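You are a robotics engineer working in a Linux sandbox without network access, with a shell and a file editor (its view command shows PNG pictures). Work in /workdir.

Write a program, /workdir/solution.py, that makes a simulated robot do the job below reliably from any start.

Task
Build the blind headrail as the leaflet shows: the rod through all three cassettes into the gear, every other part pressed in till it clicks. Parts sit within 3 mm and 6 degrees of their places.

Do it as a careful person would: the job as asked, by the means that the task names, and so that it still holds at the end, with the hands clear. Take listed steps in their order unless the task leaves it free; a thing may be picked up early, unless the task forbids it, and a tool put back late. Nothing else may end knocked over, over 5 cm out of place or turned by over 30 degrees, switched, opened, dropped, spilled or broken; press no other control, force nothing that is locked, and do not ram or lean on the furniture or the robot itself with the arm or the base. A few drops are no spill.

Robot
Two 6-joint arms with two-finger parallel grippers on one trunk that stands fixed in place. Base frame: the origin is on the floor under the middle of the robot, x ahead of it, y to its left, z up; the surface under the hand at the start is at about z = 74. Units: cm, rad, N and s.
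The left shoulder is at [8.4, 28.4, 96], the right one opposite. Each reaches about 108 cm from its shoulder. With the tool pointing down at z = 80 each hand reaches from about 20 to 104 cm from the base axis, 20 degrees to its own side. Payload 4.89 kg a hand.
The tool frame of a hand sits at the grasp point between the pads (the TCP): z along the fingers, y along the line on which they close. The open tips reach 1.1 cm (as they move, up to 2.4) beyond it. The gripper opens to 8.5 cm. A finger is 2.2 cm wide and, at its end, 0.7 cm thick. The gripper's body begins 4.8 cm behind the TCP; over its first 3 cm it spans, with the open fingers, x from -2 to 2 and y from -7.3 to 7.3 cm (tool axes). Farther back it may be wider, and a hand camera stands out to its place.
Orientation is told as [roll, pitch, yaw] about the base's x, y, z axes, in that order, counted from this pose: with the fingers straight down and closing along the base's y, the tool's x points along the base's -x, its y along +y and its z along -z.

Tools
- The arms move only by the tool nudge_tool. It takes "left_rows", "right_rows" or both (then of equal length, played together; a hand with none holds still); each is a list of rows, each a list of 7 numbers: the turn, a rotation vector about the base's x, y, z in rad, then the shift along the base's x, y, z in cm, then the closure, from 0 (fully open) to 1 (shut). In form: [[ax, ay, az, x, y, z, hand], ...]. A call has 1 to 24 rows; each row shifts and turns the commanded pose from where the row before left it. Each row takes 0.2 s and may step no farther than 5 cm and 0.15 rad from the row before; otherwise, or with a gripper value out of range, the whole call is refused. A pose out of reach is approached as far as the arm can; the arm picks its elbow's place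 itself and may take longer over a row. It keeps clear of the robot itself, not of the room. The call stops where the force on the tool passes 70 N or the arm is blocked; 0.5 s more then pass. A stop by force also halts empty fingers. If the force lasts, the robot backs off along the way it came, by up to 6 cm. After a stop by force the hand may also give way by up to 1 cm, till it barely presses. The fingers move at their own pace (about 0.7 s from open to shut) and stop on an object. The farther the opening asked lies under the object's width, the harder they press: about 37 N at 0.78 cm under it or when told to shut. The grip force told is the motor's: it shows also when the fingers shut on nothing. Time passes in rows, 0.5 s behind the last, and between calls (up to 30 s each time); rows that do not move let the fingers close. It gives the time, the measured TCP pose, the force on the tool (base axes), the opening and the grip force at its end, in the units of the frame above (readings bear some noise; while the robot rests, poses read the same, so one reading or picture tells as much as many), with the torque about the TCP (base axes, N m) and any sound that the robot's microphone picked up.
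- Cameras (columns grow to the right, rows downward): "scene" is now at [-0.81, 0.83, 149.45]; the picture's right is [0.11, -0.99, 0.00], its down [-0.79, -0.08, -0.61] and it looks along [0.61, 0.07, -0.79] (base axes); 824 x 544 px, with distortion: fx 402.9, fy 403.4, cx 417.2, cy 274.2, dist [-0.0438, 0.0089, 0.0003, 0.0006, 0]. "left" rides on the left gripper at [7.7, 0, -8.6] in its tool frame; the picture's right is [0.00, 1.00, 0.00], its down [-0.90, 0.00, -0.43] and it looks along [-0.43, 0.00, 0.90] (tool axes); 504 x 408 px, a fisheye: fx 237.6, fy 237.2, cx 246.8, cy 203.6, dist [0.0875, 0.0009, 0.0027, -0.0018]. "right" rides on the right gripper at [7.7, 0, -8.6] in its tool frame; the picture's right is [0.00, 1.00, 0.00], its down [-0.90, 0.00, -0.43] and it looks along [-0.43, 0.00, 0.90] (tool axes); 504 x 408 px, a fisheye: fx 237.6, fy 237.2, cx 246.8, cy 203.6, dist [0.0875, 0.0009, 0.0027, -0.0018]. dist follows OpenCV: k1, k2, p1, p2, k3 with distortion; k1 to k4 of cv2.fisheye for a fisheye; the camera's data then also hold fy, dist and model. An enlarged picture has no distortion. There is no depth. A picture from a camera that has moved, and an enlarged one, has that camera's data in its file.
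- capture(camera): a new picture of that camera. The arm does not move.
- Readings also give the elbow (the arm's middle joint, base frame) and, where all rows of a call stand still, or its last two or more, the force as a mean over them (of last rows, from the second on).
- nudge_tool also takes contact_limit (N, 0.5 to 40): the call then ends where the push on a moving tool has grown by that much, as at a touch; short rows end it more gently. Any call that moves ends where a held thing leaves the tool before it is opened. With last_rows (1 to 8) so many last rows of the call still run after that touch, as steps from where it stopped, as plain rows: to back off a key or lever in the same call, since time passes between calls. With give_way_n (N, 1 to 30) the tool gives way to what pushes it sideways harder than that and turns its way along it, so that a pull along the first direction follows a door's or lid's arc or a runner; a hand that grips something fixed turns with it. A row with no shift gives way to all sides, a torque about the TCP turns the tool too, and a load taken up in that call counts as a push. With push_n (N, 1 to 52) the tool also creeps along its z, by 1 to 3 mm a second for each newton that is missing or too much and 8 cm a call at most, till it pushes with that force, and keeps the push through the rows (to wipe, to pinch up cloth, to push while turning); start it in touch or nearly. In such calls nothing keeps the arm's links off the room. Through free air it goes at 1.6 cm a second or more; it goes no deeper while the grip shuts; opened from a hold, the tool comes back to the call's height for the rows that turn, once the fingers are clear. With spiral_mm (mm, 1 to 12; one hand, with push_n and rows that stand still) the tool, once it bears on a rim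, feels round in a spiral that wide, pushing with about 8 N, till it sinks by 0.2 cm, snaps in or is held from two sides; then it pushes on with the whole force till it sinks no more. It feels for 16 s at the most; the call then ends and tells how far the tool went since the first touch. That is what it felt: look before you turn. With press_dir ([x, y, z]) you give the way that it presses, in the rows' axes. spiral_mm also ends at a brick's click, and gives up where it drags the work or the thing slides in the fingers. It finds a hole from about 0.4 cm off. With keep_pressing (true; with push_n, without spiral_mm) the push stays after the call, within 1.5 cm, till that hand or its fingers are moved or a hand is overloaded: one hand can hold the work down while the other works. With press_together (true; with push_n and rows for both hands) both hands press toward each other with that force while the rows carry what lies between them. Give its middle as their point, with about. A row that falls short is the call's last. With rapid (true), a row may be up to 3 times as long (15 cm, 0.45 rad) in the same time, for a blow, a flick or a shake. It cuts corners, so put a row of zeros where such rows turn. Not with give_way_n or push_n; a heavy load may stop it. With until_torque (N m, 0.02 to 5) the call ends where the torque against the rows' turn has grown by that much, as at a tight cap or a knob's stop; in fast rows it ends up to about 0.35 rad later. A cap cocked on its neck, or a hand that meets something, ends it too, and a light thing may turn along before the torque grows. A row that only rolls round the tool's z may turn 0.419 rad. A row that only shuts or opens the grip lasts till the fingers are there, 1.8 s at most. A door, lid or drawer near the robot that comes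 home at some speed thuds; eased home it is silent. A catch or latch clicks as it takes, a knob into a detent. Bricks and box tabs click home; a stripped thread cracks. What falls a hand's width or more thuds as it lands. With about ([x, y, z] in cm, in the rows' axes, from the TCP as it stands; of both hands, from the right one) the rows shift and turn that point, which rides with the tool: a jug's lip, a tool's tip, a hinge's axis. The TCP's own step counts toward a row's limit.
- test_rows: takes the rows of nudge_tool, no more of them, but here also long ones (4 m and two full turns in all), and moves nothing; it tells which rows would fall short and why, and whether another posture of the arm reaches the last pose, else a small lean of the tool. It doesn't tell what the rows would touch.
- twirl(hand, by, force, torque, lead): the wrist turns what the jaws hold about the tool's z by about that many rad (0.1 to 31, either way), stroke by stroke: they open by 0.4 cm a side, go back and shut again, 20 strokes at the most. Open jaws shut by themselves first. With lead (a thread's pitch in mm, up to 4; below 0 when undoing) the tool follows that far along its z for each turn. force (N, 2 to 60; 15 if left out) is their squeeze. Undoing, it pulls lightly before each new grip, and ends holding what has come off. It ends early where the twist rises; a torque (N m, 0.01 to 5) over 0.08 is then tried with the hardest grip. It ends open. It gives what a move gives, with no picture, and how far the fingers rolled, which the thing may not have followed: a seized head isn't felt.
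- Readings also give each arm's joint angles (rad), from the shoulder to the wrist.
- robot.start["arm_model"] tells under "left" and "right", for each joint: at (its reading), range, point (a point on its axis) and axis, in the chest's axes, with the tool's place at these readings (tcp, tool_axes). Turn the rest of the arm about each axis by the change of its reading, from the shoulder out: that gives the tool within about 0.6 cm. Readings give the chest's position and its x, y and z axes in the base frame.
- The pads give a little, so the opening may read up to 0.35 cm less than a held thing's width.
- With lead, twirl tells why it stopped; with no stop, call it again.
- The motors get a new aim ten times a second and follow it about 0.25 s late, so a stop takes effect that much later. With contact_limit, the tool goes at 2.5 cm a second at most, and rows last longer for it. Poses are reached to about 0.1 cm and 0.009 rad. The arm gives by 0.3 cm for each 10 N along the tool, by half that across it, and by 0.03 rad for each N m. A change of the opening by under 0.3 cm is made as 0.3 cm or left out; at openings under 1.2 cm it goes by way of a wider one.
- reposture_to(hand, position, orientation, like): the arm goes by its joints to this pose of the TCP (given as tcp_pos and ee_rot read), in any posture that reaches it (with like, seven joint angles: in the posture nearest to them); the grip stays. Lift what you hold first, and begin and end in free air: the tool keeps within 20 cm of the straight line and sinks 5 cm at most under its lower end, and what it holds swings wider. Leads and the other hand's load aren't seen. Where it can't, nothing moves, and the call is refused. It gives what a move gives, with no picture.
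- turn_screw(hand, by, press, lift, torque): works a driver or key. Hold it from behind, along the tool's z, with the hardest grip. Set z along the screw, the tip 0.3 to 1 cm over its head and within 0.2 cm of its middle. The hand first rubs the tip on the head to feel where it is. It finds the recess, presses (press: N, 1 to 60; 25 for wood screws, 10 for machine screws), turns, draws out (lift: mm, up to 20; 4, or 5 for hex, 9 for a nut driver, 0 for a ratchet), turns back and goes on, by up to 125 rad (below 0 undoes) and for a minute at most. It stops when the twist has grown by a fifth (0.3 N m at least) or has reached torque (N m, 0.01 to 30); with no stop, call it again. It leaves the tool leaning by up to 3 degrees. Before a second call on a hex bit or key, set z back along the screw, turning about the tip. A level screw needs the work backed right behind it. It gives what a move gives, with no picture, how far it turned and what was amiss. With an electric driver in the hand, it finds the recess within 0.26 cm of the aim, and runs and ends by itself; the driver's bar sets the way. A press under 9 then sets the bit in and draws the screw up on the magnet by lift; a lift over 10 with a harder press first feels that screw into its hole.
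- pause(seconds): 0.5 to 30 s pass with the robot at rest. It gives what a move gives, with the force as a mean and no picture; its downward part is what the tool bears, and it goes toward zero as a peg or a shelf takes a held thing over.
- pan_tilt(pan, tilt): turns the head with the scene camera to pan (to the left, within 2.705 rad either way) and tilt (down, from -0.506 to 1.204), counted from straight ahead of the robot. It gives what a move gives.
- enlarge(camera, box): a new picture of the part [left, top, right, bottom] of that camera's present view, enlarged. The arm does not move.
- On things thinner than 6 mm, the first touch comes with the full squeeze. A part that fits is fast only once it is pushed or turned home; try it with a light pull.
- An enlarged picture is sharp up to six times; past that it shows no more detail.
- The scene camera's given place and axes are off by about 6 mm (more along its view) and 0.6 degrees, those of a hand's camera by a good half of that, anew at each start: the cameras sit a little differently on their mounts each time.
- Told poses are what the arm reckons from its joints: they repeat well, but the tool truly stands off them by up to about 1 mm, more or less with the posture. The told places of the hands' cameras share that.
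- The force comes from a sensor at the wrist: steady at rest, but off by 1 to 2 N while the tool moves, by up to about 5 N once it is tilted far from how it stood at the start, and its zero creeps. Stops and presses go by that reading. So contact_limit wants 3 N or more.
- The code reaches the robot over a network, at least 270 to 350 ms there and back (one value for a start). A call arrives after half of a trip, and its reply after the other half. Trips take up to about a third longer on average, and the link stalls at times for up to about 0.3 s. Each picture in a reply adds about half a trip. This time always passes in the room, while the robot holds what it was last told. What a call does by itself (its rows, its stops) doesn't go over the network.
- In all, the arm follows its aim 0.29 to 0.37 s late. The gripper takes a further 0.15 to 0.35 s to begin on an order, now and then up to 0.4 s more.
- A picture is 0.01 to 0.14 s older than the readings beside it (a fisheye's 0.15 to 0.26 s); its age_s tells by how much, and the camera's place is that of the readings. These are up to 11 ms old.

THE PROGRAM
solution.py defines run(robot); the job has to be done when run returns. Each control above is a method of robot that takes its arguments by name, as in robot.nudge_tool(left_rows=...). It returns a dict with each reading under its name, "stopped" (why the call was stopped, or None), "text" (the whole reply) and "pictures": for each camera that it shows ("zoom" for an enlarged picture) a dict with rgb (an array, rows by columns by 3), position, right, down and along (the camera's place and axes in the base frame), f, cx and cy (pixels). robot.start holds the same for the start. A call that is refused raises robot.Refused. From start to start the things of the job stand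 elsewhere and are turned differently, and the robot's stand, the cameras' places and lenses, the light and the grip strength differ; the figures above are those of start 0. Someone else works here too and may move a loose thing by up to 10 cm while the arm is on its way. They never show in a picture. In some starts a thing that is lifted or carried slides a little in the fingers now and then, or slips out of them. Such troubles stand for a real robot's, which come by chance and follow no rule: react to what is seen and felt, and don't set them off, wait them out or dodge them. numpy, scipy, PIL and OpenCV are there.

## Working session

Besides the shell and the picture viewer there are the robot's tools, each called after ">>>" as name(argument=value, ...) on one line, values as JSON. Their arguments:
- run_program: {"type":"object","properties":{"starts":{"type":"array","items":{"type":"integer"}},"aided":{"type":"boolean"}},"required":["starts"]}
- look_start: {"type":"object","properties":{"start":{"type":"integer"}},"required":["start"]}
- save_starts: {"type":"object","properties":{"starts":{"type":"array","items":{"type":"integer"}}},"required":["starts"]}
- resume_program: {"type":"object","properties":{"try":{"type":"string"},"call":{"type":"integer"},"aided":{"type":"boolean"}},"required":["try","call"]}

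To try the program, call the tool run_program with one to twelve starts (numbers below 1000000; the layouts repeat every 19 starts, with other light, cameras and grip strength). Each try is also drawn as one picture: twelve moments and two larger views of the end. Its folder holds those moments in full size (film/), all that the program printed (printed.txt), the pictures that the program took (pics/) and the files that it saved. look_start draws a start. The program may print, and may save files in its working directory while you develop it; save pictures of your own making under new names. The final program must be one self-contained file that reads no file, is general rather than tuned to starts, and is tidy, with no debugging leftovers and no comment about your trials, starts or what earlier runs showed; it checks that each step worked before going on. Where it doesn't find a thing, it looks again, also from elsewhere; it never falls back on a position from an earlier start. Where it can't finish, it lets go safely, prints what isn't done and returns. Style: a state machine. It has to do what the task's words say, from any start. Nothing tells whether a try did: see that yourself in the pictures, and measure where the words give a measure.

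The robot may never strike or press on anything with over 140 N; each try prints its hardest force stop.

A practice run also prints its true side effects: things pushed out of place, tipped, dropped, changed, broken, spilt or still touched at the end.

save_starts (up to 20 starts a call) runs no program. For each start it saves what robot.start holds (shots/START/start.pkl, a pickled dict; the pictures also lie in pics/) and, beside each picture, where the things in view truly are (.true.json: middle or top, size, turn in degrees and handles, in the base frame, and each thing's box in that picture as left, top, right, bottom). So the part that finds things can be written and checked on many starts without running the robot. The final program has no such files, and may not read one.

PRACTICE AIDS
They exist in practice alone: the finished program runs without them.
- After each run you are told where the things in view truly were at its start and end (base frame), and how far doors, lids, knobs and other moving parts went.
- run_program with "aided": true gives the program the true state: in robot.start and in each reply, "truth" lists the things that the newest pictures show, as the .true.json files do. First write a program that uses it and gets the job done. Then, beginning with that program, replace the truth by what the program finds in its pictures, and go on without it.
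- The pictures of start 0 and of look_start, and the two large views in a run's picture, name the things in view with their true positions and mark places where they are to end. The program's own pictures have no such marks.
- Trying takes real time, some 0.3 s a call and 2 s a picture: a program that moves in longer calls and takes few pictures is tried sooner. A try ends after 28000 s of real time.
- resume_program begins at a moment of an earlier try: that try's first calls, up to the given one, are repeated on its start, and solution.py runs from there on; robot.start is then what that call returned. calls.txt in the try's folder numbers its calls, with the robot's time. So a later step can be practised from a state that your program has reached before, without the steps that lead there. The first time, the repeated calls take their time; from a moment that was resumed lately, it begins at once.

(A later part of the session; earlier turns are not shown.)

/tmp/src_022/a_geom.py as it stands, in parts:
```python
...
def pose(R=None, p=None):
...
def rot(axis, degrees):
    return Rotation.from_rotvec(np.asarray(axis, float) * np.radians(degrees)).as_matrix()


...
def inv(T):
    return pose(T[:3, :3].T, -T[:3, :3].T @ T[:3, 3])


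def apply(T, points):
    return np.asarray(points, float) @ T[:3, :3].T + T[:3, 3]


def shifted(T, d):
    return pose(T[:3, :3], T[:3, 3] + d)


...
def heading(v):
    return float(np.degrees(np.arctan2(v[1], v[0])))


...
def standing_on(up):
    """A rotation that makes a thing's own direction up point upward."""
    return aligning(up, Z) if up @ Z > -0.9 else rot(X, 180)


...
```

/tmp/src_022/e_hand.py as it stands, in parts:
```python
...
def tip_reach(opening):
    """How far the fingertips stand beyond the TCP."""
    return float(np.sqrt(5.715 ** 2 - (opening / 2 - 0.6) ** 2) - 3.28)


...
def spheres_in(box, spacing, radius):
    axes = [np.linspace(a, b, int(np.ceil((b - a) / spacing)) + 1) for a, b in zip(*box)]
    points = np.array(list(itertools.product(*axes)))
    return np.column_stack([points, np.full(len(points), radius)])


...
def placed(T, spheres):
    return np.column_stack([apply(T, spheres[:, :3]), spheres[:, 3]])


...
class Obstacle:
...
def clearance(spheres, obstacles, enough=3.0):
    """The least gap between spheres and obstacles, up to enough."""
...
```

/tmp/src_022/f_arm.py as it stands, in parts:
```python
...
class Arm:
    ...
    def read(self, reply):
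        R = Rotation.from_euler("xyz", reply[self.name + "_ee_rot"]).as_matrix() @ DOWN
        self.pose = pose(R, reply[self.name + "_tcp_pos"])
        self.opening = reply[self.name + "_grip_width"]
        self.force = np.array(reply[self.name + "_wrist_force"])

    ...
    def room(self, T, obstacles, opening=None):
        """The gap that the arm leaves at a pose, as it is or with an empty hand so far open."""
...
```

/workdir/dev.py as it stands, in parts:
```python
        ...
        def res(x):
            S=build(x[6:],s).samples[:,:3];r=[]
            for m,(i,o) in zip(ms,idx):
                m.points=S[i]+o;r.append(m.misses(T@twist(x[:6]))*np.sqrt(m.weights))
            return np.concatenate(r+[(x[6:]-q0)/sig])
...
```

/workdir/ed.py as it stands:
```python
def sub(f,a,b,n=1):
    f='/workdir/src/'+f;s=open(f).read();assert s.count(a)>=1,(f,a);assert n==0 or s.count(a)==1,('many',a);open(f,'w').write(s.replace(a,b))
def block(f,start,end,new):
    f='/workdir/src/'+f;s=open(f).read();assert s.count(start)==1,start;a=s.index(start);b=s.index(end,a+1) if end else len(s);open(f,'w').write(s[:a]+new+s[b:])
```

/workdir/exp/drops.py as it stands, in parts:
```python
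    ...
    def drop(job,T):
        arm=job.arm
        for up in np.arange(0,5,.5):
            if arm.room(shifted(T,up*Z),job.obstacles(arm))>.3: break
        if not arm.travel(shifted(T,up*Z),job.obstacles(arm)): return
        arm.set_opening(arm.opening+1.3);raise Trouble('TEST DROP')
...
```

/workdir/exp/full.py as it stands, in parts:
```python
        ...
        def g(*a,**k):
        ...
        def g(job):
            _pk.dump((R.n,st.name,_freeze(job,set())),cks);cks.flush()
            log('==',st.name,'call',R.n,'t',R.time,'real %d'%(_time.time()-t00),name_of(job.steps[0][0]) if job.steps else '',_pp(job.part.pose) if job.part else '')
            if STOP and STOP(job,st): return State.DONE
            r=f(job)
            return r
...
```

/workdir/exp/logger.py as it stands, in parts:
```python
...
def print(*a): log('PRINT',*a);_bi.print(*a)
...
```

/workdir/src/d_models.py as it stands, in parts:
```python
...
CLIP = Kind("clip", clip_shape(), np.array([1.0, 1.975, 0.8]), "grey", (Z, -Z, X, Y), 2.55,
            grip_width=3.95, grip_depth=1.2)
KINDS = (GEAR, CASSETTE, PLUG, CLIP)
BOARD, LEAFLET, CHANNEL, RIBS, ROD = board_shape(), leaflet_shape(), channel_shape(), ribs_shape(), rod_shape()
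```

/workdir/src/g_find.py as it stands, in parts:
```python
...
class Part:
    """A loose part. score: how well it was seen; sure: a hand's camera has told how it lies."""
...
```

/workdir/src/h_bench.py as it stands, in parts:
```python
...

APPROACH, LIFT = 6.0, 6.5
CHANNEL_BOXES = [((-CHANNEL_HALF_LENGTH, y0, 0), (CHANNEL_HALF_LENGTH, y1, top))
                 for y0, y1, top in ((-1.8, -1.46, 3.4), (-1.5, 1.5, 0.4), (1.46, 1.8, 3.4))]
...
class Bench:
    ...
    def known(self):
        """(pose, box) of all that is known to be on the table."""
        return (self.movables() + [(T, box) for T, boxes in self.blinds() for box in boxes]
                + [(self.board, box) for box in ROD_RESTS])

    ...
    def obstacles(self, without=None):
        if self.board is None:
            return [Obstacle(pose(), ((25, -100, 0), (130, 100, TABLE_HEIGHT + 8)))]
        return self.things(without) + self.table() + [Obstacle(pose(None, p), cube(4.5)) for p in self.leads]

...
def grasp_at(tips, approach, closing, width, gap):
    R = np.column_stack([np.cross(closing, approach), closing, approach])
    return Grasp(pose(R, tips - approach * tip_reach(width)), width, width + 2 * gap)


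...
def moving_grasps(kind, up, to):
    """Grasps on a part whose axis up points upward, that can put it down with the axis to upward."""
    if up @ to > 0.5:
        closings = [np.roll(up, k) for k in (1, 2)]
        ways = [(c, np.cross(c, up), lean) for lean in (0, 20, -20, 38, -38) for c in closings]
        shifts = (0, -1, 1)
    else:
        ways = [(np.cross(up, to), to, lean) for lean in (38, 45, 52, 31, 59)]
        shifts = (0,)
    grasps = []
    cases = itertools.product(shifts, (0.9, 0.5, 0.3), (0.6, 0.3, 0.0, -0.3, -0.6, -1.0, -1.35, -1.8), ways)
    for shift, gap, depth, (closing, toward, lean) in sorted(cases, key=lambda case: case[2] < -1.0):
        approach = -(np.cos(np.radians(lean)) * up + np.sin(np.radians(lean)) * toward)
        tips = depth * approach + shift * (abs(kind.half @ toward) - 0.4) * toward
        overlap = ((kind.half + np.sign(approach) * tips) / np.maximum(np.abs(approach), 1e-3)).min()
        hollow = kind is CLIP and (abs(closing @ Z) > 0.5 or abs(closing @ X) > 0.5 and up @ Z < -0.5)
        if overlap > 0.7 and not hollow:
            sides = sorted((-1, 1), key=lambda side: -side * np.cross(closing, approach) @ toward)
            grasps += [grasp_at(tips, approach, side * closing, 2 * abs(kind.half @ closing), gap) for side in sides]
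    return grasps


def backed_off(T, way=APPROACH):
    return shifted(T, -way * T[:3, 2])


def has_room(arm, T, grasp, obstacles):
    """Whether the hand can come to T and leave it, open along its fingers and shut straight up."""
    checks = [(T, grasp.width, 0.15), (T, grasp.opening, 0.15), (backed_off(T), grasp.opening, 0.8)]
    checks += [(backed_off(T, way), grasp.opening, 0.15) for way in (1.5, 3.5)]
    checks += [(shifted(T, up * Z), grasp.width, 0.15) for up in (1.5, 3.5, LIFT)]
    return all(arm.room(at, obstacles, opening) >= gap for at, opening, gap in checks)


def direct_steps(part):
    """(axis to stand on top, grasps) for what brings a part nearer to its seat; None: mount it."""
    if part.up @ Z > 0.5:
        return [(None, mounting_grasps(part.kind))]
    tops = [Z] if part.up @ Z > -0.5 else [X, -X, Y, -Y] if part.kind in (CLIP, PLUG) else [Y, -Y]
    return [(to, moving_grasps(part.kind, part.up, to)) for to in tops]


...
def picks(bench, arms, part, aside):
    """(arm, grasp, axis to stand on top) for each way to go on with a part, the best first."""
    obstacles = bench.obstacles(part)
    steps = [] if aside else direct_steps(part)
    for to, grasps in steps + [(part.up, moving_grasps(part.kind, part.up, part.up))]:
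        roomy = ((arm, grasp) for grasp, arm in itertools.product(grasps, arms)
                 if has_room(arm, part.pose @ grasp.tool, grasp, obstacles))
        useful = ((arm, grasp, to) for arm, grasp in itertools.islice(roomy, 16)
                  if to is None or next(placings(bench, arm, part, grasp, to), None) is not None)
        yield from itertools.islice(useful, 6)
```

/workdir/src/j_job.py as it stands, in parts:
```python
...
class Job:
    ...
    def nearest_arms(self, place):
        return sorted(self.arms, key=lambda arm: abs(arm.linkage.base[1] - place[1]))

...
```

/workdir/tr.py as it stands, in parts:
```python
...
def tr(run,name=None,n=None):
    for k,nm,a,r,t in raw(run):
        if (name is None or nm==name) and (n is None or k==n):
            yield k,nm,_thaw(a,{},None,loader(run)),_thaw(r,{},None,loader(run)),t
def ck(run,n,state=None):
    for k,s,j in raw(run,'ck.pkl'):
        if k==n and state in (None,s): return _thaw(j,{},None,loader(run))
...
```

```bash
cd /workdir; cat src/f_arm.py src/d_models.py
```

```text
class Trouble(Exception):
    """A step didn't go as planned."""


def enlarge(robot, name, lens, camera, points):
    """Enlarges the box that the points take in a camera's plain picture."""
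    q = apply(inv(camera), points)
    q[:, 2] = np.maximum(q[:, 2], 1.0)
    matrix = np.array([[lens["f"], 0, lens["cx"]], [0, lens.get("fy", lens["f"]), lens["cy"]], [0, 0, 1]])
    project = cv2.fisheye.projectPoints if lens.get("model") == "fisheye" else cv2.projectPoints
    distortion = np.array(lens.get("dist", np.zeros(4)), float)
    uv = project(q[None], np.zeros(3), np.zeros(3), matrix, distortion)[0].reshape(-1, 2)
    size = np.array(np.shape(lens["rgb"])[1::-1])
    low = np.clip(uv.min(0), 0, size - 40)
    high = np.clip(uv.max(0), low + 40, size)
    return robot.enlarge(camera=name, box=[int(v) for v in (*low, *high)])["pictures"]["zoom"]


class Head:
    """The scene camera."""

    def __init__(self, robot):
        self.robot, self.lens, self.correction = robot, None, np.eye(4)

    def turn_to(self, pan, tilt):
        self.robot.pan_tilt(pan=pan, tilt=tilt)
        self.lens = self.robot.capture(camera="scene")["pictures"]["scene"]

    def look(self, points):
        picture = enlarge(self.robot, "scene", self.lens, camera_pose(self.lens), points)
        return View(picture, self.correction)

    def overview(self):
        rows, columns = np.shape(self.lens["rgb"])[:2]
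        reply = self.robot.enlarge(camera="scene", box=[40, 0, columns - 40, rows - 44])
        return View(reply["pictures"]["zoom"], self.correction)

    def tiles(self, board):
        """Close views that together cover the board and the table round it."""
        return [self.look(apply(board, corners(((x0, y0, -0.9), (x1, y1, 3.1)))))
                for y0, y1 in ((-21, 9), (3, 38)) for x0, x1 in ((15, 58), (-21, 21), (-58, -15))]


class Arm:
    """One arm with its hand and camera. aim is the pose that it was last told to take."""

    def __init__(self, robot, name):
        self.robot, self.name = robot, name
        start = robot.start
        self.linkage = Linkage(start["arm_model"][name], np.array(start["chest position"]))
        self.read(start)
        self.aim = self.pose
        self.asked_opening = self.opening
        self.lens = start["pictures"][name]
        self.mount = inv(self.pose) @ camera_pose(self.lens)
        self.correction = np.eye(4)
        self.home = pose(DOWN, (42, np.copysign(47, self.linkage.base[1]), 104))
        self.load = np.zeros((0, 4))
        self.clicked = False

    def read(self, reply):
        R = Rotation.from_euler("xyz", reply[self.name + "_ee_rot"]).as_matrix() @ DOWN
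        self.pose = pose(R, reply[self.name + "_tcp_pos"])
        self.opening = reply[self.name + "_grip_width"]
        self.force = np.array(reply[self.name + "_wrist_force"])

    def rows(self, poses):
        closure = float(np.clip(1 - self.asked_opening / FULL_OPENING, 0, 1))
        return [[*map(float, rotvec(B @ inv(A))), *map(float, B[:3, 3] - A[:3, 3]), closure]
                for A, B in zip([self.aim] + poses, poses)]

    def follow(self, poses, **options):
        """Goes through the poses, one a row. Returns why it stopped early, or None."""
        for first in range(0, len(poses), 24):
            start, chunk = self.aim, poses[first:first + 24]
            reply = self.robot.nudge_tool(**{self.name + "_rows": self.rows(chunk)}, **options)
            self.read(reply)
            heard = reply["text"].lower().partition("heard")[2]
            self.clicked |= "snap" in heard or "click" in heard
            self.aim = chunk[-1]
            give = 1.6 + 0.05 * np.linalg.norm(self.force)
            astray = distance(self.pose, self.aim) > give or turn_between(self.pose, self.aim) > 6
            if reply["stopped"] or astray:
                self.aim = self.pose
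                if "row's line" in (reply["stopped"] or "") and turn_between(start, chunk[-1]) < 1e-3:
                    way = unit(chunk[-1][:3, 3] - start[:3, 3])
                    self.aim = shifted(start, way * (way @ (self.pose - start)[:3, 3]))
                return reply["stopped"] or "it fell short"
        return None

    def move(self, goal, step=1.5, **options):
        """Goes straight to a pose, by step cm a row."""
        poses = between(self.aim, goal, shift=step, turn=min(0.1, 0.1 * step))
        return self.follow(poses + [goal], **options)

    def go(self, goal, step=1.5):
        """Like move, through what should be free air."""
        stopped = self.move(goal, step)
        if stopped and "left the tool" in stopped and not len(self.load):
            stopped = self.move(goal, step)
        if stopped:
            raise Trouble(f"the {self.name} hand was stopped: {stopped}")

    def steer(self, goal, step=0.15, limit=4, point=np.zeros(3)):
        """A careful move that brings a point of the tool frame exactly. True if it met something.

        The arm doesn't make very small turns, so those are made up for by a shift."""
        self.aim = shifted(self.aim, 0.6 * (self.pose - self.aim)[:3, 3])
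        if turn_between(self.pose, goal) < 0.5:
            goal = pose(self.aim[:3, :3], apply(goal, point) - self.pose[:3, :3] @ point)
        else:
            self.aim = self.aim @ twist([0, 0, 0, *rotvec(inv(self.aim) @ self.pose) / 2])
        return self.move(goal, step, contact_limit=limit) is not None

    def press(self, lowest, most):
        """Comes down to a touch and presses ever harder: till a click, so many N or this height."""
        rest = self.force
        self.move(shifted(self.aim, (lowest - self.aim[2, 3]) * Z), 0.15, contact_limit=5)
        for _ in range(30):
            push = self.force - rest
            if self.clicked or push[2] > most or self.pose[2, 3] < lowest:
                break
            step = 0.012 * push * (1, 1, 0) - 0.25 * Z
            self.follow([shifted(self.aim, share * step) for share in (0.5, 1, 1)])
        self.move(shifted(self.aim, (self.pose - self.aim)[2, 3] * Z), 0.5)

    def set_opening(self, opening):
        if abs(opening - self.asked_opening) > 0.05:
            self.asked_opening = opening
            self.follow([self.aim] * 3)

    def grip(self, width):
        """Squeezes a thing of this width with full force; the fingers go no farther if it slips."""
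        self.set_opening(max(width - SQUEEZE, 0))

    @property
    def grips(self):
        """Whether something keeps the fingers apart."""
        return self.opening > self.asked_opening + 0.25

    def carry(self, box, hold):
        """Notes the room that a held thing takes; hold is its pose in the tool frame."""
        self.load = placed(hold, spheres_in(box, 0.9, 0.1))

    def let_go(self, opening):
        self.set_opening(min(opening, FULL_OPENING))
        self.load = np.zeros((0, 4))

    def room(self, T, obstacles, opening=None):
        """The gap that the arm leaves at a pose, as it is or with an empty hand so far open."""
        posture = self.linkage.posture(T)
        if posture is None:
            return -np.inf
        if opening is None:
            spheres = np.vstack([hand_spheres(round(self.opening, 1)), self.load])
        else:
            spheres = hand_spheres(round(opening, 1))
        return min(clearance(posture[1], obstacles), clearance(placed(T, spheres), obstacles))

    def can_follow(self, poses, obstacles, gap):
        postures = [self.linkage.posture(T) for T in poses]
        if any(p is None for p in postures):
            return False
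        if np.abs(np.diff([p[0] for p in postures])).max(initial=0) > 90:
            return False
        return all(self.room(T, obstacles) >= gap for T in poses)

    def accepts(self, poses):
        """Asks the robot whether it would keep clear of itself."""
        picks = np.unique(np.linspace(0, len(poses) - 1, min(len(poses), 24)).round().astype(int))
        try:
            reply = self.robot.test_rows(**{self.name + "_rows": self.rows([poses[i] for i in picks])})
        except self.robot.Refused:
            return False
        return "would fall short" not in reply["text"]

    def route(self, goal, obstacles, then=()):
        """A clear way to the goal, as one pose a row, or None. The poses of then must work too."""
        start = self.aim
        gap = min(1.5, self.room(goal, obstacles) - 0.1, self.room(start, obstacles) - 0.1)
        if not np.isfinite(gap):
            return None
        stride = np.clip(2 * gap + 0.7, 1.5, 3.5)
        hub = self.linkage.base * (1, 0.35, 1) + (46, 0, 0)
        ways = [[]]
        for height in max(start[2, 3], goal[2, 3]) + np.array([0, 3, 7, 14]):
            a, b = (shifted(T, (height - T[2, 3]) * Z) for T in (start, goal))
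            ways += [[a, b], [a, pose(goal[:3, :3], a[:3, 3]), b], [a, pose(start[:3, :3], b[:3, 3]), b],
                     [a] + [pose(T[:3, :3], [*hub[:2], height]) for T in (start, goal)] + [b]]
        refusals = 0
        for way, long_way in itertools.product(ways, (False, True)):
            stops = [start] + way + [goal]
            legs = [between(A, B, long_way and turn_between(A, B) > 1, stride, 0.125)
                    for A, B in zip(stops, stops[1:]) if not np.allclose(A, B)]
            poses = [T for leg in legs for T in leg + leg[-1:]] or [goal]
            if refusals < 8 and self.can_follow([start] + poses, obstacles, gap):
                if self.accepts(poses + list(then)):
                    return poses
                refusals += 1
        return None

    def travel(self, goal, obstacles, then=()):
        """Goes to the goal by a clear way. False if there is none."""
        poses = self.route(goal, obstacles, then)
        if poses is None:
            return False
        stopped = self.follow(poses)
        if stopped:
            raise Trouble(f"the {self.name} hand was stopped on its way: {stopped}")
        self.aim = pose(self.aim[:3, :3], (self.aim[:3, 3] + self.pose[:3, 3]) / 2)
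        return True

    def vantage(self, target, yaw, lean, away):
        """The pose from which the camera looks at a point, from so far away."""
        R = tool_rotation(yaw, lean)
        return pose(R, target - R @ apply(self.mount, away * Z))

    def look(self, points):
        """An enlarged picture of the part of the view that holds the points."""
        picture = enlarge(self.robot, self.name, self.lens, self.pose @ self.mount, points)
        view = View(picture, self.correction)
        view.tool = view.told @ inv(self.mount)
        view.blinds.append((view.tool, hand_blind(self.opening)))
        return view


# ----------------------------------------------------------------------------------------------
# The things of the job. The channel's frame: origin under its middle, x from the gear's end to
# the plug's end, z up. A part's frame: origin in its middle, axes as when it is mounted.
# ----------------------------------------------------------------------------------------------

TABLE_HEIGHT, BOARD_THICKNESS = 74.0, 0.9
BOARD_HALF = np.array([43.0, 16.0])
ROD_RESTS = [((x - 0.5, -11.7, 0), (x + 0.5, -7.3, 1.2)) for x in (-15.0, 9.0)]
CHANNEL_HALF_LENGTH, CHANNEL_HALF_WIDTH = 18.0, 1.695
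WALL_THICKNESS, WALL_TOP, FLOOR_TOP = 0.228, 3.15, 0.25
GEAR_SEAT, CASSETTE_SEATS, PLUG_SEAT, CLIP_SEATS = -17.75, (-11.2, 0.0, 11.2), 16.9, (-5.6, 5.6)
ROD_HALF_LENGTH, ROD_HALF_WIDTH, ROD_HEIGHT, ROD_ON_RESTS = 16.6, 0.25, 1.95, 1.4
LEAFLET_SIZE, LEAFLET_LEAN = (42.0, 29.7), 27.0
PLUG_CHAMFER = 0.13


def board_shape():
    """The frame of the board: origin on top of its middle, x along it."""
    shape = Shape(0.6)
    for rim in (0.0, 0.8):
        shape.rectangle((0, 0, 0), Z, (BOARD_HALF[0] - rim) * X, (BOARD_HALF[1] - rim) * Y)
    return shape


def leaflet_shape():
    """The frame of the leaflet: origin on the table under its lower edge, x to its back."""
    shape = Shape(1.0)
    lean = rot(Y, LEAFLET_LEAN)
    up = lean @ Z * LEAFLET_SIZE[1] / 2
    shape.rectangle(up, lean @ -X, LEAFLET_SIZE[0] / 2 * Y, up)
    return shape


def channel_shape():
    shape = Shape(0.2)
    end, outer = CHANNEL_HALF_LENGTH, CHANNEL_HALF_WIDTH
    inner = outer - WALL_THICKNESS
    shape.box((-end, -outer, 0), (end, outer, FLOOR_TOP), edges=False)
    for side in (-1, 1):
        low, high = sorted((side * inner, side * outer))
        shape.box((-end, low, 0), (end, high, WALL_TOP), edges=False)
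        for y in (low, high):
            for a, b in ((-end, -7.2), (-4.0, 4.0), (7.2, end)):
                shape.line((a, y, WALL_TOP), (b, y, WALL_TOP), Z)
            for x in (-end, end):
                shape.line((x, y, 0.5), (x, y, WALL_TOP - 0.2), np.sign(x) * X)
        for x in (-end, end):
            shape.add([(x, y, WALL_TOP) for y in np.linspace(low, high, 5)[1:-1]], Y, Z, Z)
        for seat, way, face in itertools.product(CLIP_SEATS, (-1, 1), (-1, 1)):
            at = (seat + way, (low + high) / 2 + face * WALL_THICKNESS / 2)
            shape.add([(*at, WALL_TOP - down) for down in (0.12, 0.24, 0.36)], Z, face * Y, face * Y)
        shape.line((side * end, -1.2, FLOOR_TOP), (side * end, 1.2, FLOOR_TOP), Z)
        shape.line((side * end, -1.5, 0), (side * end, 1.5, 0), side * X)
    for x in CASSETTE_SEATS:
        shape.circle((x, 0, FLOOR_TOP), Z, 0.39, 24)
    return shape


def ribs_shape():
    """What only a close view shows of the channel: the ribs on its floor and the ends of the dark marks."""
    shape = Shape(0.25)
    middle = CHANNEL_HALF_WIDTH - WALL_THICKNESS / 2
    for way in (-1, 1):
        for seat, x in itertools.product(CASSETTE_SEATS, (2.86, 3.08)):
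            shape.line((seat + way * x, -1.1, 0.65), (seat + way * x, 1.1, 0.65), Z)
        for seat, side in itertools.product(CLIP_SEATS, (-1, 1)):
            shape.add([(seat + way, side * middle + y, WALL_TOP + 0.03) for y in np.linspace(-0.06, 0.06, 4)], Y, Z, Z)
    return shape


def rod_shape():
    shape = Shape(0.3)
    half = np.array([ROD_HALF_LENGTH, ROD_HALF_WIDTH, ROD_HALF_WIDTH])
    shape.box(-half, half)
    for end in (-1, 1):
        ends = Shape(0.06)
        ends.rectangle(end * half * X, end * X, half * Y, half * Z)
        ends.samples[:, 9:12] = np.round(ends.samples[:, :3] / half * (0, 0.55, 0.55))
        shape.samples = np.vstack([shape.samples, ends.samples])
    return shape


def gear_shape():
    shape = Shape()
    shape.box((-0.25, -1.4, -2.3), (1.75, 1.4, 2.3))
    shape.box((-1.72, -1.68, -2.28), (-0.36, 1.68, 2.28), radius=0.3)
    shape.circle((-1.78, 0, -0.6), -X, 1.1, 36)
    shape.rectangle((1.75, 0, -0.6), X, 0.5 * Y, 0.5 * Z)
    return shape


def cassette_shape():
    shape = Shape()
    shape.box((-2.6, -1.4, -2.1), (2.6, 1.4, 2.1))
    shape.rectangle((0, 0, 2.1), Z, 1.85 * X, 1.04 * Y)
    for end in (-1, 1):
        shape.rectangle((2.6 * end, 0, -0.4), end * X, 0.47 * Y, 0.47 * Z)
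    return shape


def plug_shape():
    shape = Shape(0.15)
    shape.box((-0.9, -1.4, -2.2), (0.9, 1.4, 2.2), radius=0.08)
    return shape


def clip_shape():
    shape = Shape(0.15)
    shape.box((-1, -1.975, 0.6), (1, 1.975, 0.8), edges=False)
    shape.rectangle((0, 0, 0.79), Z, 0.97 * X, 1.915 * Y)
    for side in (-1, 1):
        low, high = sorted((side * 1.75, side * 1.96))
        shape.box((-1, low, -0.8), (1, high, 0.6), edges=False)
        shape.circle((0, 0.8 * side, 0.83), Z, 0.235, 14)
        shape.line((-1, 1.96 * side, -0.8), (1, 1.96 * side, -0.8), side * Y, -Z)
        shape.line((side, -1.7, 0.62), (side, 1.7, 0.62), side * X, -Z)
        for end in (-1, 1):
            shape.line((end, 1.96 * side, -0.8), (end, 1.96 * side, 0.6), side * Y, end * X)
            shape.line((end, 1.75 * side, -0.3), (end, 1.75 * side, 0.6), -side * Y, end * X)
    return shape


@dataclass(eq=False)
class Kind:
    """A kind of part. ups: which way is up, in its own axes, where it lies on a level top."""
    name: str
    shape: Shape
    half: np.ndarray
    colour: str
    ups: tuple
    seat_height: float
    two_way: bool = True
    grip_width: float = 2.8
    grip_depth: float = 1.05
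    grip_shift: float = 0.0
    entry_shift: float = 0.0
    tight: bool = False
    max_lean: float = 4.0
    press_opening: float = 0.0

    @property
    def box(self):
        return -self.half, self.half

    def drop(self, R):
        """How far its lowest point is under its middle, when it is turned by R."""
        return -min((corners(box) @ R[2]).min() for box in self.shape.solid)

    def twins(self, T):
        """The poses that can't be told from T."""
        return [T, T @ pose(rot(Z, 180))] if self.two_way else [T]


GEAR = Kind("gear", gear_shape(), np.array([1.77, 1.68, 2.3]), "dark",
            (rot(Z, 7.6) @ Y, rot(Z, -7.6) @ -Y, Z, -Z, X, -X), 2.55,
            two_way=False, grip_shift=1.1, entry_shift=-0.25, max_lean=15.0)
CASSETTE = Kind("cassette", cassette_shape(), np.array([2.6, 1.4, 2.1]), "blue", (Y, Z, -Z, X), 2.35,
                press_opening=2.0)
PLUG = Kind("plug", plug_shape(), np.array([0.9, 1.4, 2.2]), "red", (X, Y, Z), 2.45,
            entry_shift=0.08, tight=True, max_lean=15.0)
CLIP = Kind("clip", clip_shape(), np.array([1.0, 1.975, 0.8]), "grey", (Z, -Z, X, Y), 2.55,
            grip_width=3.95, grip_depth=1.2)
KINDS = (GEAR, CASSETTE, PLUG, CLIP)
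BOARD, LEAFLET, CHANNEL, RIBS, ROD = board_shape(), leaflet_shape(), channel_shape(), ribs_shape(), rod_shape()
```

```bash
cd /workdir; cat > /tmp/t16.py <<'E'
exec(open('/workdir/tr.py').read())
import time
for run,n in (('023_start101',901),('023_start110',903),('023_start108',1817)):
    job=ck(run,n,'PICK');b=job.bench;p=job.part
    print(run,'aside',job.aside,'troubles',job.troubles,[k.name if k is not ROD else 'rod' for k,_ in job.steps])
    print(' in channel frame',np.round((inv(b.channel)@p.pose)[:3],2).tolist())
    print(' loose',[(q.kind.name,np.round(q.place,1).tolist()) for q in b.loose],'leads',b.leads,'chan',np.round(b.channel[:3,3],1),heading(b.channel[:3,0]))
    obs=b.obstacles(p)
    for to,gr in direct_steps(p)+[(p.up,moving_grasps(p.kind,p.up,p.up))]:
        ok=[(a.name,g) for g in gr for a in job.arms if has_room(a,p.pose@g.tool,g,obs)]
        best=max([a.room(p.pose@g.tool,obs,g.opening) for g in gr for a in job.arms],default=None)
        print('  to',to,len(gr),'roomy',len(ok),'best',best)
    t=time.time();o=list(picks(b,job.nearest_arms(p.place),p,job.aside));print('  picks',len(o),time.time()-t)
E
python3 /tmp/t16.py; grep -v '^   \[' runs/023_start101/out.txt | cut -c1-190 | grep -n -B30 -m1 "can't get at"; grep '^   \[' runs/023_start110/out.txt | tail -12 | cut -c1-250
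```

```text
023_start101 aside False troubles 5 ['clip', 'clip']
 in channel frame [[-0.87, 0.49, -0.04, -7.15], [0.49, 0.87, 0.03, -6.37], [0.05, 0.0, -1.0, 0.67]]
 loose [('clip', [82.0, 10.0, 74.8]), ('clip', [54.9, 5.5, 75.6])] leads [] chan [61.3 -1.6 74.9] -89.9623632300139
  to [1. 0. 0.] 114 roomy 0 best -0.5484445809267382
  to [-1. -0. -0.] 114 roomy 0 best -0.49681361702554905
  to [0. 1. 0.] 0 roomy 0 best None
  to [-0. -1. -0.] 0 roomy 0 best None
  to [-0. -0. -1.] 282 roomy 0 best -0.2883955133445084
  picks 0 2.1610445976257324
023_start110 aside False troubles 5 ['clip']
 in channel frame [[-0.01, -0.43, 0.9, 4.96], [0.01, -0.9, -0.43, -4.71], [1.0, 0.0, 0.01, 1.02]]
 loose [('clip', [46.7, 8.0, 75.9])] leads [] chan [51.4 13.  74.9] -89.93505110046105
  to [0. 0. 1.] 114 roomy 0 best -0.6139439435135556
  to [1. 0. 0.] 318 roomy 0 best -0.1943940810434124
  picks 0 1.8576860427856445
023_start108 aside False troubles 5 ['clip']
 in channel frame [[-1.0, -0.01, 0.07, 5.03], [-0.03, -0.83, -0.56, 0.64], [0.06, -0.56, 0.83, 2.09]]
 loose [('clip', [47.2, -1.8, 77.0])] leads [] chan [46.6  3.3 74.9] -90.10767761565259
  to None 12 roomy 0 best -0.05022836192241578
  to [0. 0. 1.] 564 roomy 0 best 0.02559821151790806
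  picks 0 2.4568469524383545
271-  > find_rail 0.3s sup 0.88 marks 0.76 moved [-0.01  0.03  0.04] -0.03deg TRUE d=[-0.05  0.07  0.05] yaw -90.0 tilt 0
272-== LOWER call 742 t 1687.2 real 2959 plug [ 61.39 -18.55  81.21] x[-0.01  1.    0.  ] z[-0. -0.  1.]
273-== PRESS call 756 t 1713.4 real 2994 plug [ 61.33 -18.6   77.35] x[-0.  1.  0.] z[-0. -0.  1.]
274-  > find_rail 0.3s sup 0.89 marks 0.75 moved [-0.04 -0.    0.04] -0.19deg TRUE d=[-0.09  0.07  0.05] yaw -90.0 tilt 0
275-  > find_held 0.2s plug sup 0.79 moved [ 0.03 -0.02  0.  ] 0.2deg TRUE d=[0.  0.1 0. ] yaw 90.0 tilt 0
276-  > seating [-0.03 -0.02 -0.  ] [0.2 0.  0. ] clicked True TRUE [ 0.   -0.1   0.05] tilt 0
277-== SURVEY call 758 t 1713.4 real 2997 clip 
278-  > changes 0.3s [[(62.5), (-17.6)], [(66.2), (-70.6)], [(59.0), (-15.2)], [(62.7), (-13.2)], [(60.3), (-8.5)], [(74.1), (-71.1)]]
279-== CHOOSE call 767 t 1720.2 real 3010 clip 
280-== INSPECT call 767 t 1720.2 real 3010 clip [43.05  5.67 75.15] x[-0.08  1.    0.03] z[-0.18 -0.04  0.98]
281-  > find_near 0.5s clip 270 [0.92, 0.92, 0.92, 0.92]
282-  > way_up 0.0s clip sure inf sup 0.92 [42.9   5.58 75.22] x[-0.09  1.    0.01] z[-0.21 -0.03  0.98] TRUE d=[ 0.   -0.02  0.02] yaw -85.0 tilt 13
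283-  > find_near 0.4s clip 270 [0.9]
284-  > way_up 0.0s clip sure inf sup 0.93 [42.93  5.57 75.23] x[-0.09  1.    0.  ] z[-0.23 -0.02  0.97] TRUE d=[ 0.03 -0.03  0.03] yaw -85.0 tilt 13
285-== PICK call 774 t 1743.2 real 3023 clip [42.93  5.57 75.23] x[-0.09  1.    0.  ] z[-0.23 -0.02  0.97]
286-  > find_again 0.1s clip sup 0.92 moved [ 0.02  0.   -0.08] 1.2deg TRUE d=[ 0.05 -0.02 -0.05] yaw -85.0 tilt 13
287-== INSERT call 784 t 1767.3 real 3043 clip [42.95  5.58 75.15] x[-0.1   1.    0.02] z[-0.23 -0.04  0.97]
288-PRINT INSERT: TEST DROP
289-== RECOVER call 790 t 1780.7 real 3058 clip [42.95  5.58 75.15] x[-0.1   1.    0.02] z[-0.23 -0.04  0.97]
290-== SURVEY call 794 t 1788.9 real 3063 clip [42.95  5.58 75.15] x[-0.1   1.    0.02] z[-0.23 -0.04  0.97]
291-  > find_parts 6.0s []
292-  > changes 0.4s [[(53.8), (5.3)], [(40.4), (3.8)], [(41.5), (7.2)], [(49.9), (7.2)], [(57.7), (3.2)], [(54.0), (9.1)]]
293-== CHOOSE call 804 t 1798.0 real 3084 clip [42.95  5.58 75.15] x[-0.1   1.    0.02] z[-0.23 -0.04  0.97]
294-== FOLLOW_LEAD call 804 t 1798.0 real 3084 clip [42.95  5.58 75.15] x[-0.1   1.    0.02] z[-0.23 -0.04  0.97]
295-  > find_near 0.2s clip 90 [0.86, 0.86, 0.71, 0.65]
296-  > way_up 0.0s clip sure inf sup 0.85 [55.1   5.72 75.36] x[ 0.49  0.85 -0.19] z[-0.07 -0.18 -0.98] TRUE d=[ 0.1   0.12 -0.34] yaw 60.0 tilt 180
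297-  > find_near 0.3s clip 90 [0.77, 0.53, 0.52]
298-  > way_up 0.0s clip sure inf sup 0.71 [55.09  5.74 75.44] x[ 0.49  0.85 -0.21] z[-0.1  -0.19 -0.98] TRUE d=[ 0.09  0.14 -0.26] yaw 60.0 tilt 180
299-== CHOOSE call 811 t 1826.4 real 3099 clip [42.95  5.58 75.15] x[-0.1   1.    0.02] z[-0.23 -0.04  0.97]
300-== PICK call 811 t 1826.4 real 3099 clip [55.09  5.74 75.44] x[ 0.49  0.85 -0.21] z[-0.1  -0.19 -0.98]
301:PRINT PICK: the hand can't get at the clip
   [890] t=1857.1 l 12  [41.93, 47.02, 104.0] [0.002, -0.002, 0.0] F [1.0, -0.3, 1.0] w 8.5 g 0.2  
   [891] enlarge scene 
   [892] enlarge scene 
   [893] enlarge scene 
   [894] enlarge scene 
   [895] enlarge scene 
   [896] enlarge scene 
   [897] enlarge scene 
   [899] t=1869.3 l 14  [43.6, 6.98, 83.81] [0.002, -0.351, 0.335] F [1.4, 0.9, 2.4] w 8.5 g 0.1  
   [900] enlarge left 
   [902] t=1875.1 l 15  [45.57, 11.01, 83.84] [0.0, -0.348, -1.232] F [1.8, 0.5, 0.5] w 8.5 g 0.1  
   [903] enlarge left 
```

```bash
cd /workdir; cat ed.py; cat > /tmp/e1.py <<'E'
exec(open('/workdir/ed.py').read())
sub('h_bench.py','''        hollow = kind is CLIP and (abs(closing @ Z) > 0.5 or abs(closing @ X) > 0.5 and up @ Z < -0.5)
        if overlap > 0.7 and not hollow:''','''        hollow = kind is CLIP and (abs(closing @ Z) > 0.5 or abs(closing @ X) > 0.5 and up @ Z < -0.5)
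        by_leg = shift != 0 and lean == 0 and abs(toward @ Y) > 0.5
        if overlap > 0.7 and (by_leg or not hollow):''')
E
python3 /tmp/e1.py; python3 /tmp/t16.py
cat > /tmp/t17.py <<'E'
exec(open('/workdir/tr.py').read())
import time,sys
rng=np.random.default_rng(0)
job=ck('023_start110',903,'PICK');b=job.bench;b.loose=[]
kind={k.name:k for k in KINDS}[sys.argv[1]];N=int(sys.argv[2]);res=[]
while len(res)<N:
    up=kind.ups[rng.integers(len(kind.ups))];R=rot(Z,rng.uniform(0,360))@standing_on(up)
    p=apply(b.channel,(rng.uniform(-15,15),rng.uniform(2,8)*rng.choice([-1,1]),0));p[2]+=kind.drop(R)
    part=Part(kind,pose(R,p),1,True);pts=placed(part.pose,np.vstack([spheres_in(x,.4,0) for x in kind.shape.solid]))
    c=clearance(pts,[Obstacle(*t) for t in b.known()])
    if c<0.0 or c>2: continue
    b.loose=[part];t=time.time();o=next(picks(b,job.nearest_arms(p),part,False),None);b.loose=[]
    res.append(o is not None)
    if o is None: print('no',up,np.round(apply(inv(b.channel),p),1),'gap %.2f'%c,'yaw of Y %.0f'%((heading(R[:,1])-heading(b.channel[:3,0]))%180),'%.1fs'%(time.time()-t))
print(np.mean(res))
E
python3 /tmp/t17.py clip 60
```

```text
def sub(f,a,b,n=1):
    f='/workdir/src/'+f;s=open(f).read();assert s.count(a)>=1,(f,a);assert n==0 or s.count(a)==1,('many',a);open(f,'w').write(s.replace(a,b))
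def block(f,start,end,new):
    f='/workdir/src/'+f;s=open(f).read();assert s.count(start)==1,start;a=s.index(start);b=s.index(end,a+1) if end else len(s);open(f,'w').write(s[:a]+new+s[b:])
023_start101 aside False troubles 5 ['clip', 'clip']
 in channel frame [[-0.87, 0.49, -0.04, -7.15], [0.49, 0.87, 0.03, -6.37], [0.05, 0.0, -1.0, 0.67]]
 loose [('clip', [82.0, 10.0, 74.8]), ('clip', [54.9, 5.5, 75.6])] leads [] chan [61.3 -1.6 74.9] -89.9623632300139
  to [1. 0. 0.] 114 roomy 0 best -0.5484445809267382
  to [-1. -0. -0.] 114 roomy 0 best -0.49681361702554905
  to [0. 1. 0.] 0 roomy 0 best None
  to [-0. -1. -0.] 0 roomy 0 best None
  to [-0. -0. -1.] 318 roomy 0 best 0.6736204366972203
  picks 0 2.0484790802001953
023_start110 aside False troubles 5 ['clip']
 in channel frame [[-0.01, -0.43, 0.9, 4.96], [0.01, -0.9, -0.43, -4.71], [1.0, 0.0, 0.01, 1.02]]
 loose [('clip', [46.7, 8.0, 75.9])] leads [] chan [51.4 13.  74.9] -89.93505110046105
  to [0. 0. 1.] 114 roomy 0 best -0.6139439435135556
  to [1. 0. 0.] 354 roomy 27 best 0.7745464806659975
  picks 6 2.2368555068969727
023_start108 aside False troubles 5 ['clip']
 in channel frame [[-1.0, -0.01, 0.07, 5.03], [-0.03, -0.83, -0.56, 0.64], [0.06, -0.56, 0.83, 2.09]]
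 loose [('clip', [47.2, -1.8, 77.0])] leads [] chan [46.6  3.3 74.9] -90.10767761565259
  to None 12 roomy 0 best -0.05022836192241578
  to [0. 0. 1.] 564 roomy 0 best 0.02559821151790806
  picks 0 2.4432780742645264
no [-0. -0. -1.] [5.7 4.3 0.8] gap 0.35 yaw of Y 54 2.4s
no [-0. -0. -1.] [13.  -4.1  0.8] gap 0.31 yaw of Y 140 1.9s
no [-0. -0. -1.] [13.8  4.2  0.8] gap 0.31 yaw of Y 45 2.1s
no [1. 0. 0.] [-9.9  4.4  1. ] gap 0.50 yaw of Y 126 1.9s
no [0. 1. 0.] [-0.7  3.5  2. ] gap 0.47 yaw of Y 31 2.7s
no [0. 1. 0.] [13.4 -3.   2. ] gap 0.08 yaw of Y 70 2.2s
no [0. 1. 0.] [9.7 3.1 2. ] gap 0.00 yaw of Y 149 2.5s
no [-0. -0. -1.] [3.9 4.1 0.8] gap 0.30 yaw of Y 140 2.4s
no [-0. -0. -1.] [-4.8  3.8  0.8] gap 0.10 yaw of Y 33 1.8s
0.85
```

```bash
cd /workdir; cat > /tmp/t18.py <<'E'
exec(open('/workdir/tr.py').read())
job=ck('023_start101',901,'PICK');b=job.bench;p=job.part;obs=b.obstacles(p)
gr=moving_grasps(p.kind,p.up,p.up)
L=sorted([(a.room(p.pose@g.tool,obs,g.opening),i,a.name) for i,g in enumerate(gr) for a in job.arms],reverse=True)[:40:4]
for r,i,an in L:
    a=[x for x in job.arms if x.name==an][0];grasp=gr[i];T=p.pose@grasp.tool
    checks = [(T, grasp.width, 0.15), (T, grasp.opening, 0.15), (backed_off(T), grasp.opening, 0.8)]
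    checks += [(backed_off(T, way), grasp.opening, 0.15) for way in (1.5, 3.5)]
    checks += [(shifted(T, up * Z), grasp.width, 0.15) for up in (1.5, 3.5, LIFT)]
    print(an,np.round(grasp.tool[:3,3],2),grasp.width,grasp.opening,[round(a.room(at,obs,o),2) for at,o,g in checks])
print(np.round(apply(inv(b.board),p.place),2),np.round(apply(inv(b.board),b.channel[:3,3]),2))
E
python3 /tmp/t18.py
```

```text
right [ 0.   -1.58 -2.42] 2.0 3.8 [np.float64(-0.03), np.float64(0.67), 3.0, np.float64(1.21), np.float64(2.96), np.float64(0.69), np.float64(2.67), 3.0]
right [ 0.   -1.58 -2.42] 2.0 3.0 [np.float64(-0.03), np.float64(0.4), 3.0, np.float64(0.93), np.float64(2.79), np.float64(0.69), np.float64(2.67), 3.0]
left [ 0.   -1.58 -2.12] 2.0 3.8 [np.float64(-0.04), np.float64(0.37), 3.0, np.float64(1.01), np.float64(2.68), np.float64(0.4), np.float64(2.37), 3.0]
right [ 0.   -1.58 -2.42] 2.0 2.6 [np.float64(-0.03), np.float64(0.23), 3.0, np.float64(0.82), np.float64(2.74), np.float64(0.69), np.float64(2.67), 3.0]
right [ 0.   -1.58 -2.12] 2.0 2.6 [np.float64(-0.04), np.float64(0.22), 3.0, np.float64(0.57), np.float64(2.44), np.float64(0.4), np.float64(2.37), 3.0]
left [ 0.   -1.58 -1.82] 2.0 3.8 [np.float64(-0.06), np.float64(0.07), 3.0, np.float64(0.86), np.float64(2.4), np.float64(0.12), np.float64(2.07), 3.0]
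right [ 0.   -1.58 -1.82] 2.0 2.6 [np.float64(-0.06), np.float64(-0.0), 3.0, np.float64(0.36), np.float64(2.15), np.float64(0.12), np.float64(2.07), 3.0]
right [ 0.    1.58 -2.42] 2.0 3.8 [np.float64(-0.25), np.float64(-0.11), np.float64(2.92), np.float64(0.83), np.float64(1.39), np.float64(1.22), np.float64(1.56), 3.0]
left [ 0.    1.58 -2.42] 2.0 3.0 [np.float64(-0.25), np.float64(-0.2), 3.0, np.float64(1.03), np.float64(1.48), np.float64(1.22), np.float64(1.56), 3.0]
right [ 1.38  0.   -2.13] 3.95 4.95 [np.float64(-0.43), np.float64(-0.29), np.float64(1.78), np.float64(0.01), np.float64(0.57), np.float64(0.39), np.float64(1.37), 3.0]
[-13.81  -5.05   0.67] [-6.61  1.27 -0.  ]
```

```bash
cd /workdir; cat > /tmp/e2.py <<'E'
exec(open('/workdir/ed.py').read())
sub('h_bench.py','''        by_leg = shift != 0 and lean == 0 and abs(toward @ Y) > 0.5
''','''        by_leg = lean == 0 and abs((up + shift * toward) @ Y) > 0.5
''')
block('h_bench.py','def has_room(','def direct_steps','''def has_room(arm, T, grasp, obstacles, gap=USUAL_GAP):
    """Whether the hand can come to T and leave it, open along its fingers and shut straight up."""
    checks = [(T, grasp.width, gap), (T, grasp.opening, gap), (backed_off(T), grasp.opening, 0.8)]
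    checks += [(backed_off(T, way), grasp.opening, gap) for way in (1.5, 3.5)]
    checks += [(shifted(T, up * Z), grasp.width, gap) for up in (1.5, 3.5, LIFT)]
    return all(arm.room(at, obstacles, opening) >= least for at, opening, least in checks)


''')
sub('h_bench.py','APPROACH, LIFT = 6.0, 6.5\n','APPROACH, LIFT, USUAL_GAP, TIGHT_GAP = 6.0, 6.5, 0.15, -0.08\n')
sub('h_bench.py','''    for to, grasps in steps + [(part.up, moving_grasps(part.kind, part.up, part.up))]:
        roomy = ((arm, grasp) for grasp, arm in itertools.product(grasps, arms)
                 if has_room(arm, part.pose @ grasp.tool, grasp, obstacles))
''','''    steps.append((part.up, moving_grasps(part.kind, part.up, part.up)))
    for gap, (to, grasps) in itertools.product((USUAL_GAP, TIGHT_GAP), steps):
        roomy = ((arm, grasp) for grasp, arm in itertools.product(grasps, arms)
                 if has_room(arm, part.pose @ grasp.tool, grasp, obstacles, gap))
''')
E
python3 /tmp/e2.py; python3 /tmp/t16.py | grep picks; python3 /tmp/t17.py clip 80 & python3 /tmp/t17.py cassette 40 > /tmp/o1; python3 /tmp/t17.py gear 40 >/tmp/o2;  python3 /tmp/t17.py plug 40 >/tmp/o3; wait; cat /tmp/o1 /tmp/o2 /tmp/o3
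```

```text
  picks 6 4.448360204696655
  picks 12 4.149574518203735
  picks 0 4.981367588043213
no [-0. -0. -1.] [5.7 4.3 0.8] gap 0.35 yaw of Y 54 4.5s
no [0. 1. 0.] [9.7 3.1 2. ] gap 0.00 yaw of Y 149 5.6s
no [-0. -0. -1.] [5.7 4.1 0.8] gap 0.13 yaw of Y 59 4.5s
0.9625
1.0
1.0
1.0
```

```bash
cd /workdir; cat > /tmp/e3.py <<'E'
exec(open('/workdir/ed.py').read())
block('h_bench.py','def moving_grasps(','def backed_off','''def moving_grasps(kind, up, to):
    """Grasps on a part whose axis up points upward, that can put it down with the axis to upward."""
    if up @ to > 0.5:
        closings = [np.roll(up, k) for k in (1, 2)]
        ways = [(c, np.cross(c, up), lean) for lean in (0, 20, -20, 38, -38) for c in closings]
        ends = [(0, 0), (-1, -0.4), (1, -0.4), (-1, 0.25), (1, 0.25)]
    else:
        ways = [(np.cross(up, to), to, lean) for lean in (38, 45, 52, 31, 59)]
        ends = [(0, 0)]
    grasps = []
    cases = itertools.product(ends, (0.9, 0.5, 0.3), (0.6, 0.3, 0.0, -0.3, -0.6, -1.0, -1.35, -1.8), ways)
    for (end, beyond), gap, depth, (closing, toward, lean) in sorted(cases, key=lambda case: case[2] < -1.0):
        approach = -(np.cos(np.radians(lean)) * up + np.sin(np.radians(lean)) * toward)
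        tips = depth * approach + end * (abs(kind.half @ toward) + beyond) * toward
        overlap = ((kind.half + np.sign(approach) * tips) / np.maximum(np.abs(approach), 1e-3)).min()
        hollow = kind is CLIP and (abs(closing @ Z) > 0.5 or abs(closing @ X) > 0.5 and up @ Z < -0.5)
        by_leg = lean == 0 and abs((up + end * toward) @ Y) > 0.5
        if overlap > 0.7 and (by_leg or not hollow):
            sides = sorted((-1, 1), key=lambda side: -side * np.cross(closing, approach) @ toward)
            grasps += [grasp_at(tips, approach, side * closing, 2 * abs(kind.half @ closing), gap) for side in sides]
    return grasps


''')
E
python3 /tmp/e3.py; python3 /tmp/t16.py | grep -A3 108;python3 /tmp/t16.py | grep picks;  python3 /tmp/t17.py clip 80
```

```text
023_start108 aside False troubles 5 ['clip']
 in channel frame [[-1.0, -0.01, 0.07, 5.03], [-0.03, -0.83, -0.56, 0.64], [0.06, -0.56, 0.83, 2.09]]
 loose [('clip', [47.2, -1.8, 77.0])] leads [] chan [46.6  3.3 74.9] -90.10767761565259
  to None 12 roomy 0 best -0.05022836192241578
  picks 6 5.201181888580322
  picks 12 4.483391761779785
  picks 0 6.802555799484253
1.0
```

```bash
cd /workdir; python3 /tmp/t16.py | tail -5; cat > /tmp/t18.py <<'E'
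exec(open('/workdir/tr.py').read())
job=ck('023_start108',1817,'PICK');b=job.bench;p=job.part;obs=b.obstacles(p)
gr=moving_grasps(p.kind,p.up,p.up)
L=sorted([(a.room(p.pose@g.tool,obs,g.opening),i,a.name) for i,g in enumerate(gr) for a in job.arms],reverse=True)[:24:2]
for r,i,an in L:
    a=[x for x in job.arms if x.name==an][0];grasp=gr[i];T=p.pose@grasp.tool
    checks = [(T, grasp.width, 0.15), (T, grasp.opening, 0.15), (backed_off(T), grasp.opening, 0.8)]
    checks += [(backed_off(T, way), grasp.opening, 0.15) for way in (1.5, 3.5)]
    checks += [(shifted(T, up * Z), grasp.width, 0.15) for up in (1.5, 3.5, LIFT)]
    C=inv(b.channel)@T
    print(an,np.round(apply(C,tip_reach(grasp.width)*Z),2),np.round(C[:3,2],2),grasp.width,grasp.opening,[float(round(a.room(at,obs,o),2)) for at,o,g in checks])
print([np.round(x,2).tolist() for x in b.rail_boxes])
E
python3 /tmp/t18.py
```

```text
 in channel frame [[-1.0, -0.01, 0.07, 5.03], [-0.03, -0.83, -0.56, 0.64], [0.06, -0.56, 0.83, 2.09]]
 loose [('clip', [47.2, -1.8, 77.0])] leads [] chan [46.6  3.3 74.9] -90.10767761565259
  to None 12 roomy 0 best -0.05022836192241578
  to [0. 0. 1.] 804 roomy 0 best 0.04719049649550164
  picks 0 7.255630970001221
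right [3.79 0.6  2.17] [-0.07  0.56 -0.83] 3.95 5.75 [-0.27, 0.05, 3.0, 0.89, 2.02, -0.27, 0.09, 2.72]
right [3.79 0.6  2.17] [-0.07  0.56 -0.83] 3.95 5.75 [-0.27, 0.05, 3.0, 0.89, 2.02, -0.27, 0.09, 2.72]
right [4.44 0.62 2.13] [-0.07  0.56 -0.83] 3.95 5.75 [-0.27, 0.03, 3.0, 0.86, 1.99, -0.27, 0.58, 2.77]
right [4.44 0.62 2.13] [-0.07  0.56 -0.83] 3.95 5.75 [-0.27, 0.03, 3.0, 0.86, 1.99, -0.27, 0.58, 2.77]
right [5.03 0.64 2.09] [-0.07  0.56 -0.83] 3.95 5.75 [-0.25, 0.01, 3.0, 0.84, 1.97, -0.25, 0.54, 2.94]
right [5.03 0.64 2.09] [-0.07  0.56 -0.83] 3.95 5.75 [-0.25, 0.01, 3.0, 0.84, 1.97, -0.25, 0.54, 2.94]
right [5.63 0.66 2.06] [-0.07  0.56 -0.83] 3.95 5.75 [-0.23, -0.01, 3.0, 0.82, 1.95, -0.23, 0.5, 3.0]
right [5.63 0.66 2.06] [-0.07  0.56 -0.83] 3.95 5.75 [-0.23, -0.01, 3.0, 0.82, 1.95, -0.23, 0.5, 3.0]
right [6.28 0.68 2.02] [-0.07  0.56 -0.83] 3.95 5.75 [-0.26, -0.04, 3.0, 0.8, 1.92, -0.22, 0.46, 2.7]
right [6.28 0.68 2.02] [-0.07  0.56 -0.83] 3.95 5.75 [-0.26, -0.04, 3.0, 0.8, 1.92, -0.22, 0.46, 2.7]
right [3.77 0.76 1.93] [-0.07  0.56 -0.83] 3.95 5.75 [-0.3, -0.12, 3.0, 0.72, 1.84, -0.3, -0.05, 2.46]
right [3.77 0.76 1.93] [-0.07  0.56 -0.83] 3.95 5.75 [-0.3, -0.12, 3.0, 0.72, 1.84, -0.3, -0.05, 2.46]
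[[[-18.0, -1.8, 0.0], [18.0, -1.46, 3.4]], [[-18.0, -1.5, 0.0], [18.0, 1.5, 0.4]], [[-18.0, 1.46, 0.0], [18.0, 1.8, 3.4]], [[-19.52, -1.68, 0.25], [-15.98, 1.68, 4.85]], [[-13.8, -1.4, 0.25], [-8.6, 1.4, 4.45]], [[-2.6, -1.4, 0.25], [2.6, 1.4, 4.45]], [[8.6, -1.4, 0.25], [13.8, 1.4, 4.45]], [[-17.7, -0.25, 1.7], [15.5, 0.25, 2.2]], [[16.0, -1.4, 0.25], [17.8, 1.4, 4.65]], [[-6.6, -1.98, 1.75], [-4.6, 1.98, 3.35]]]
```

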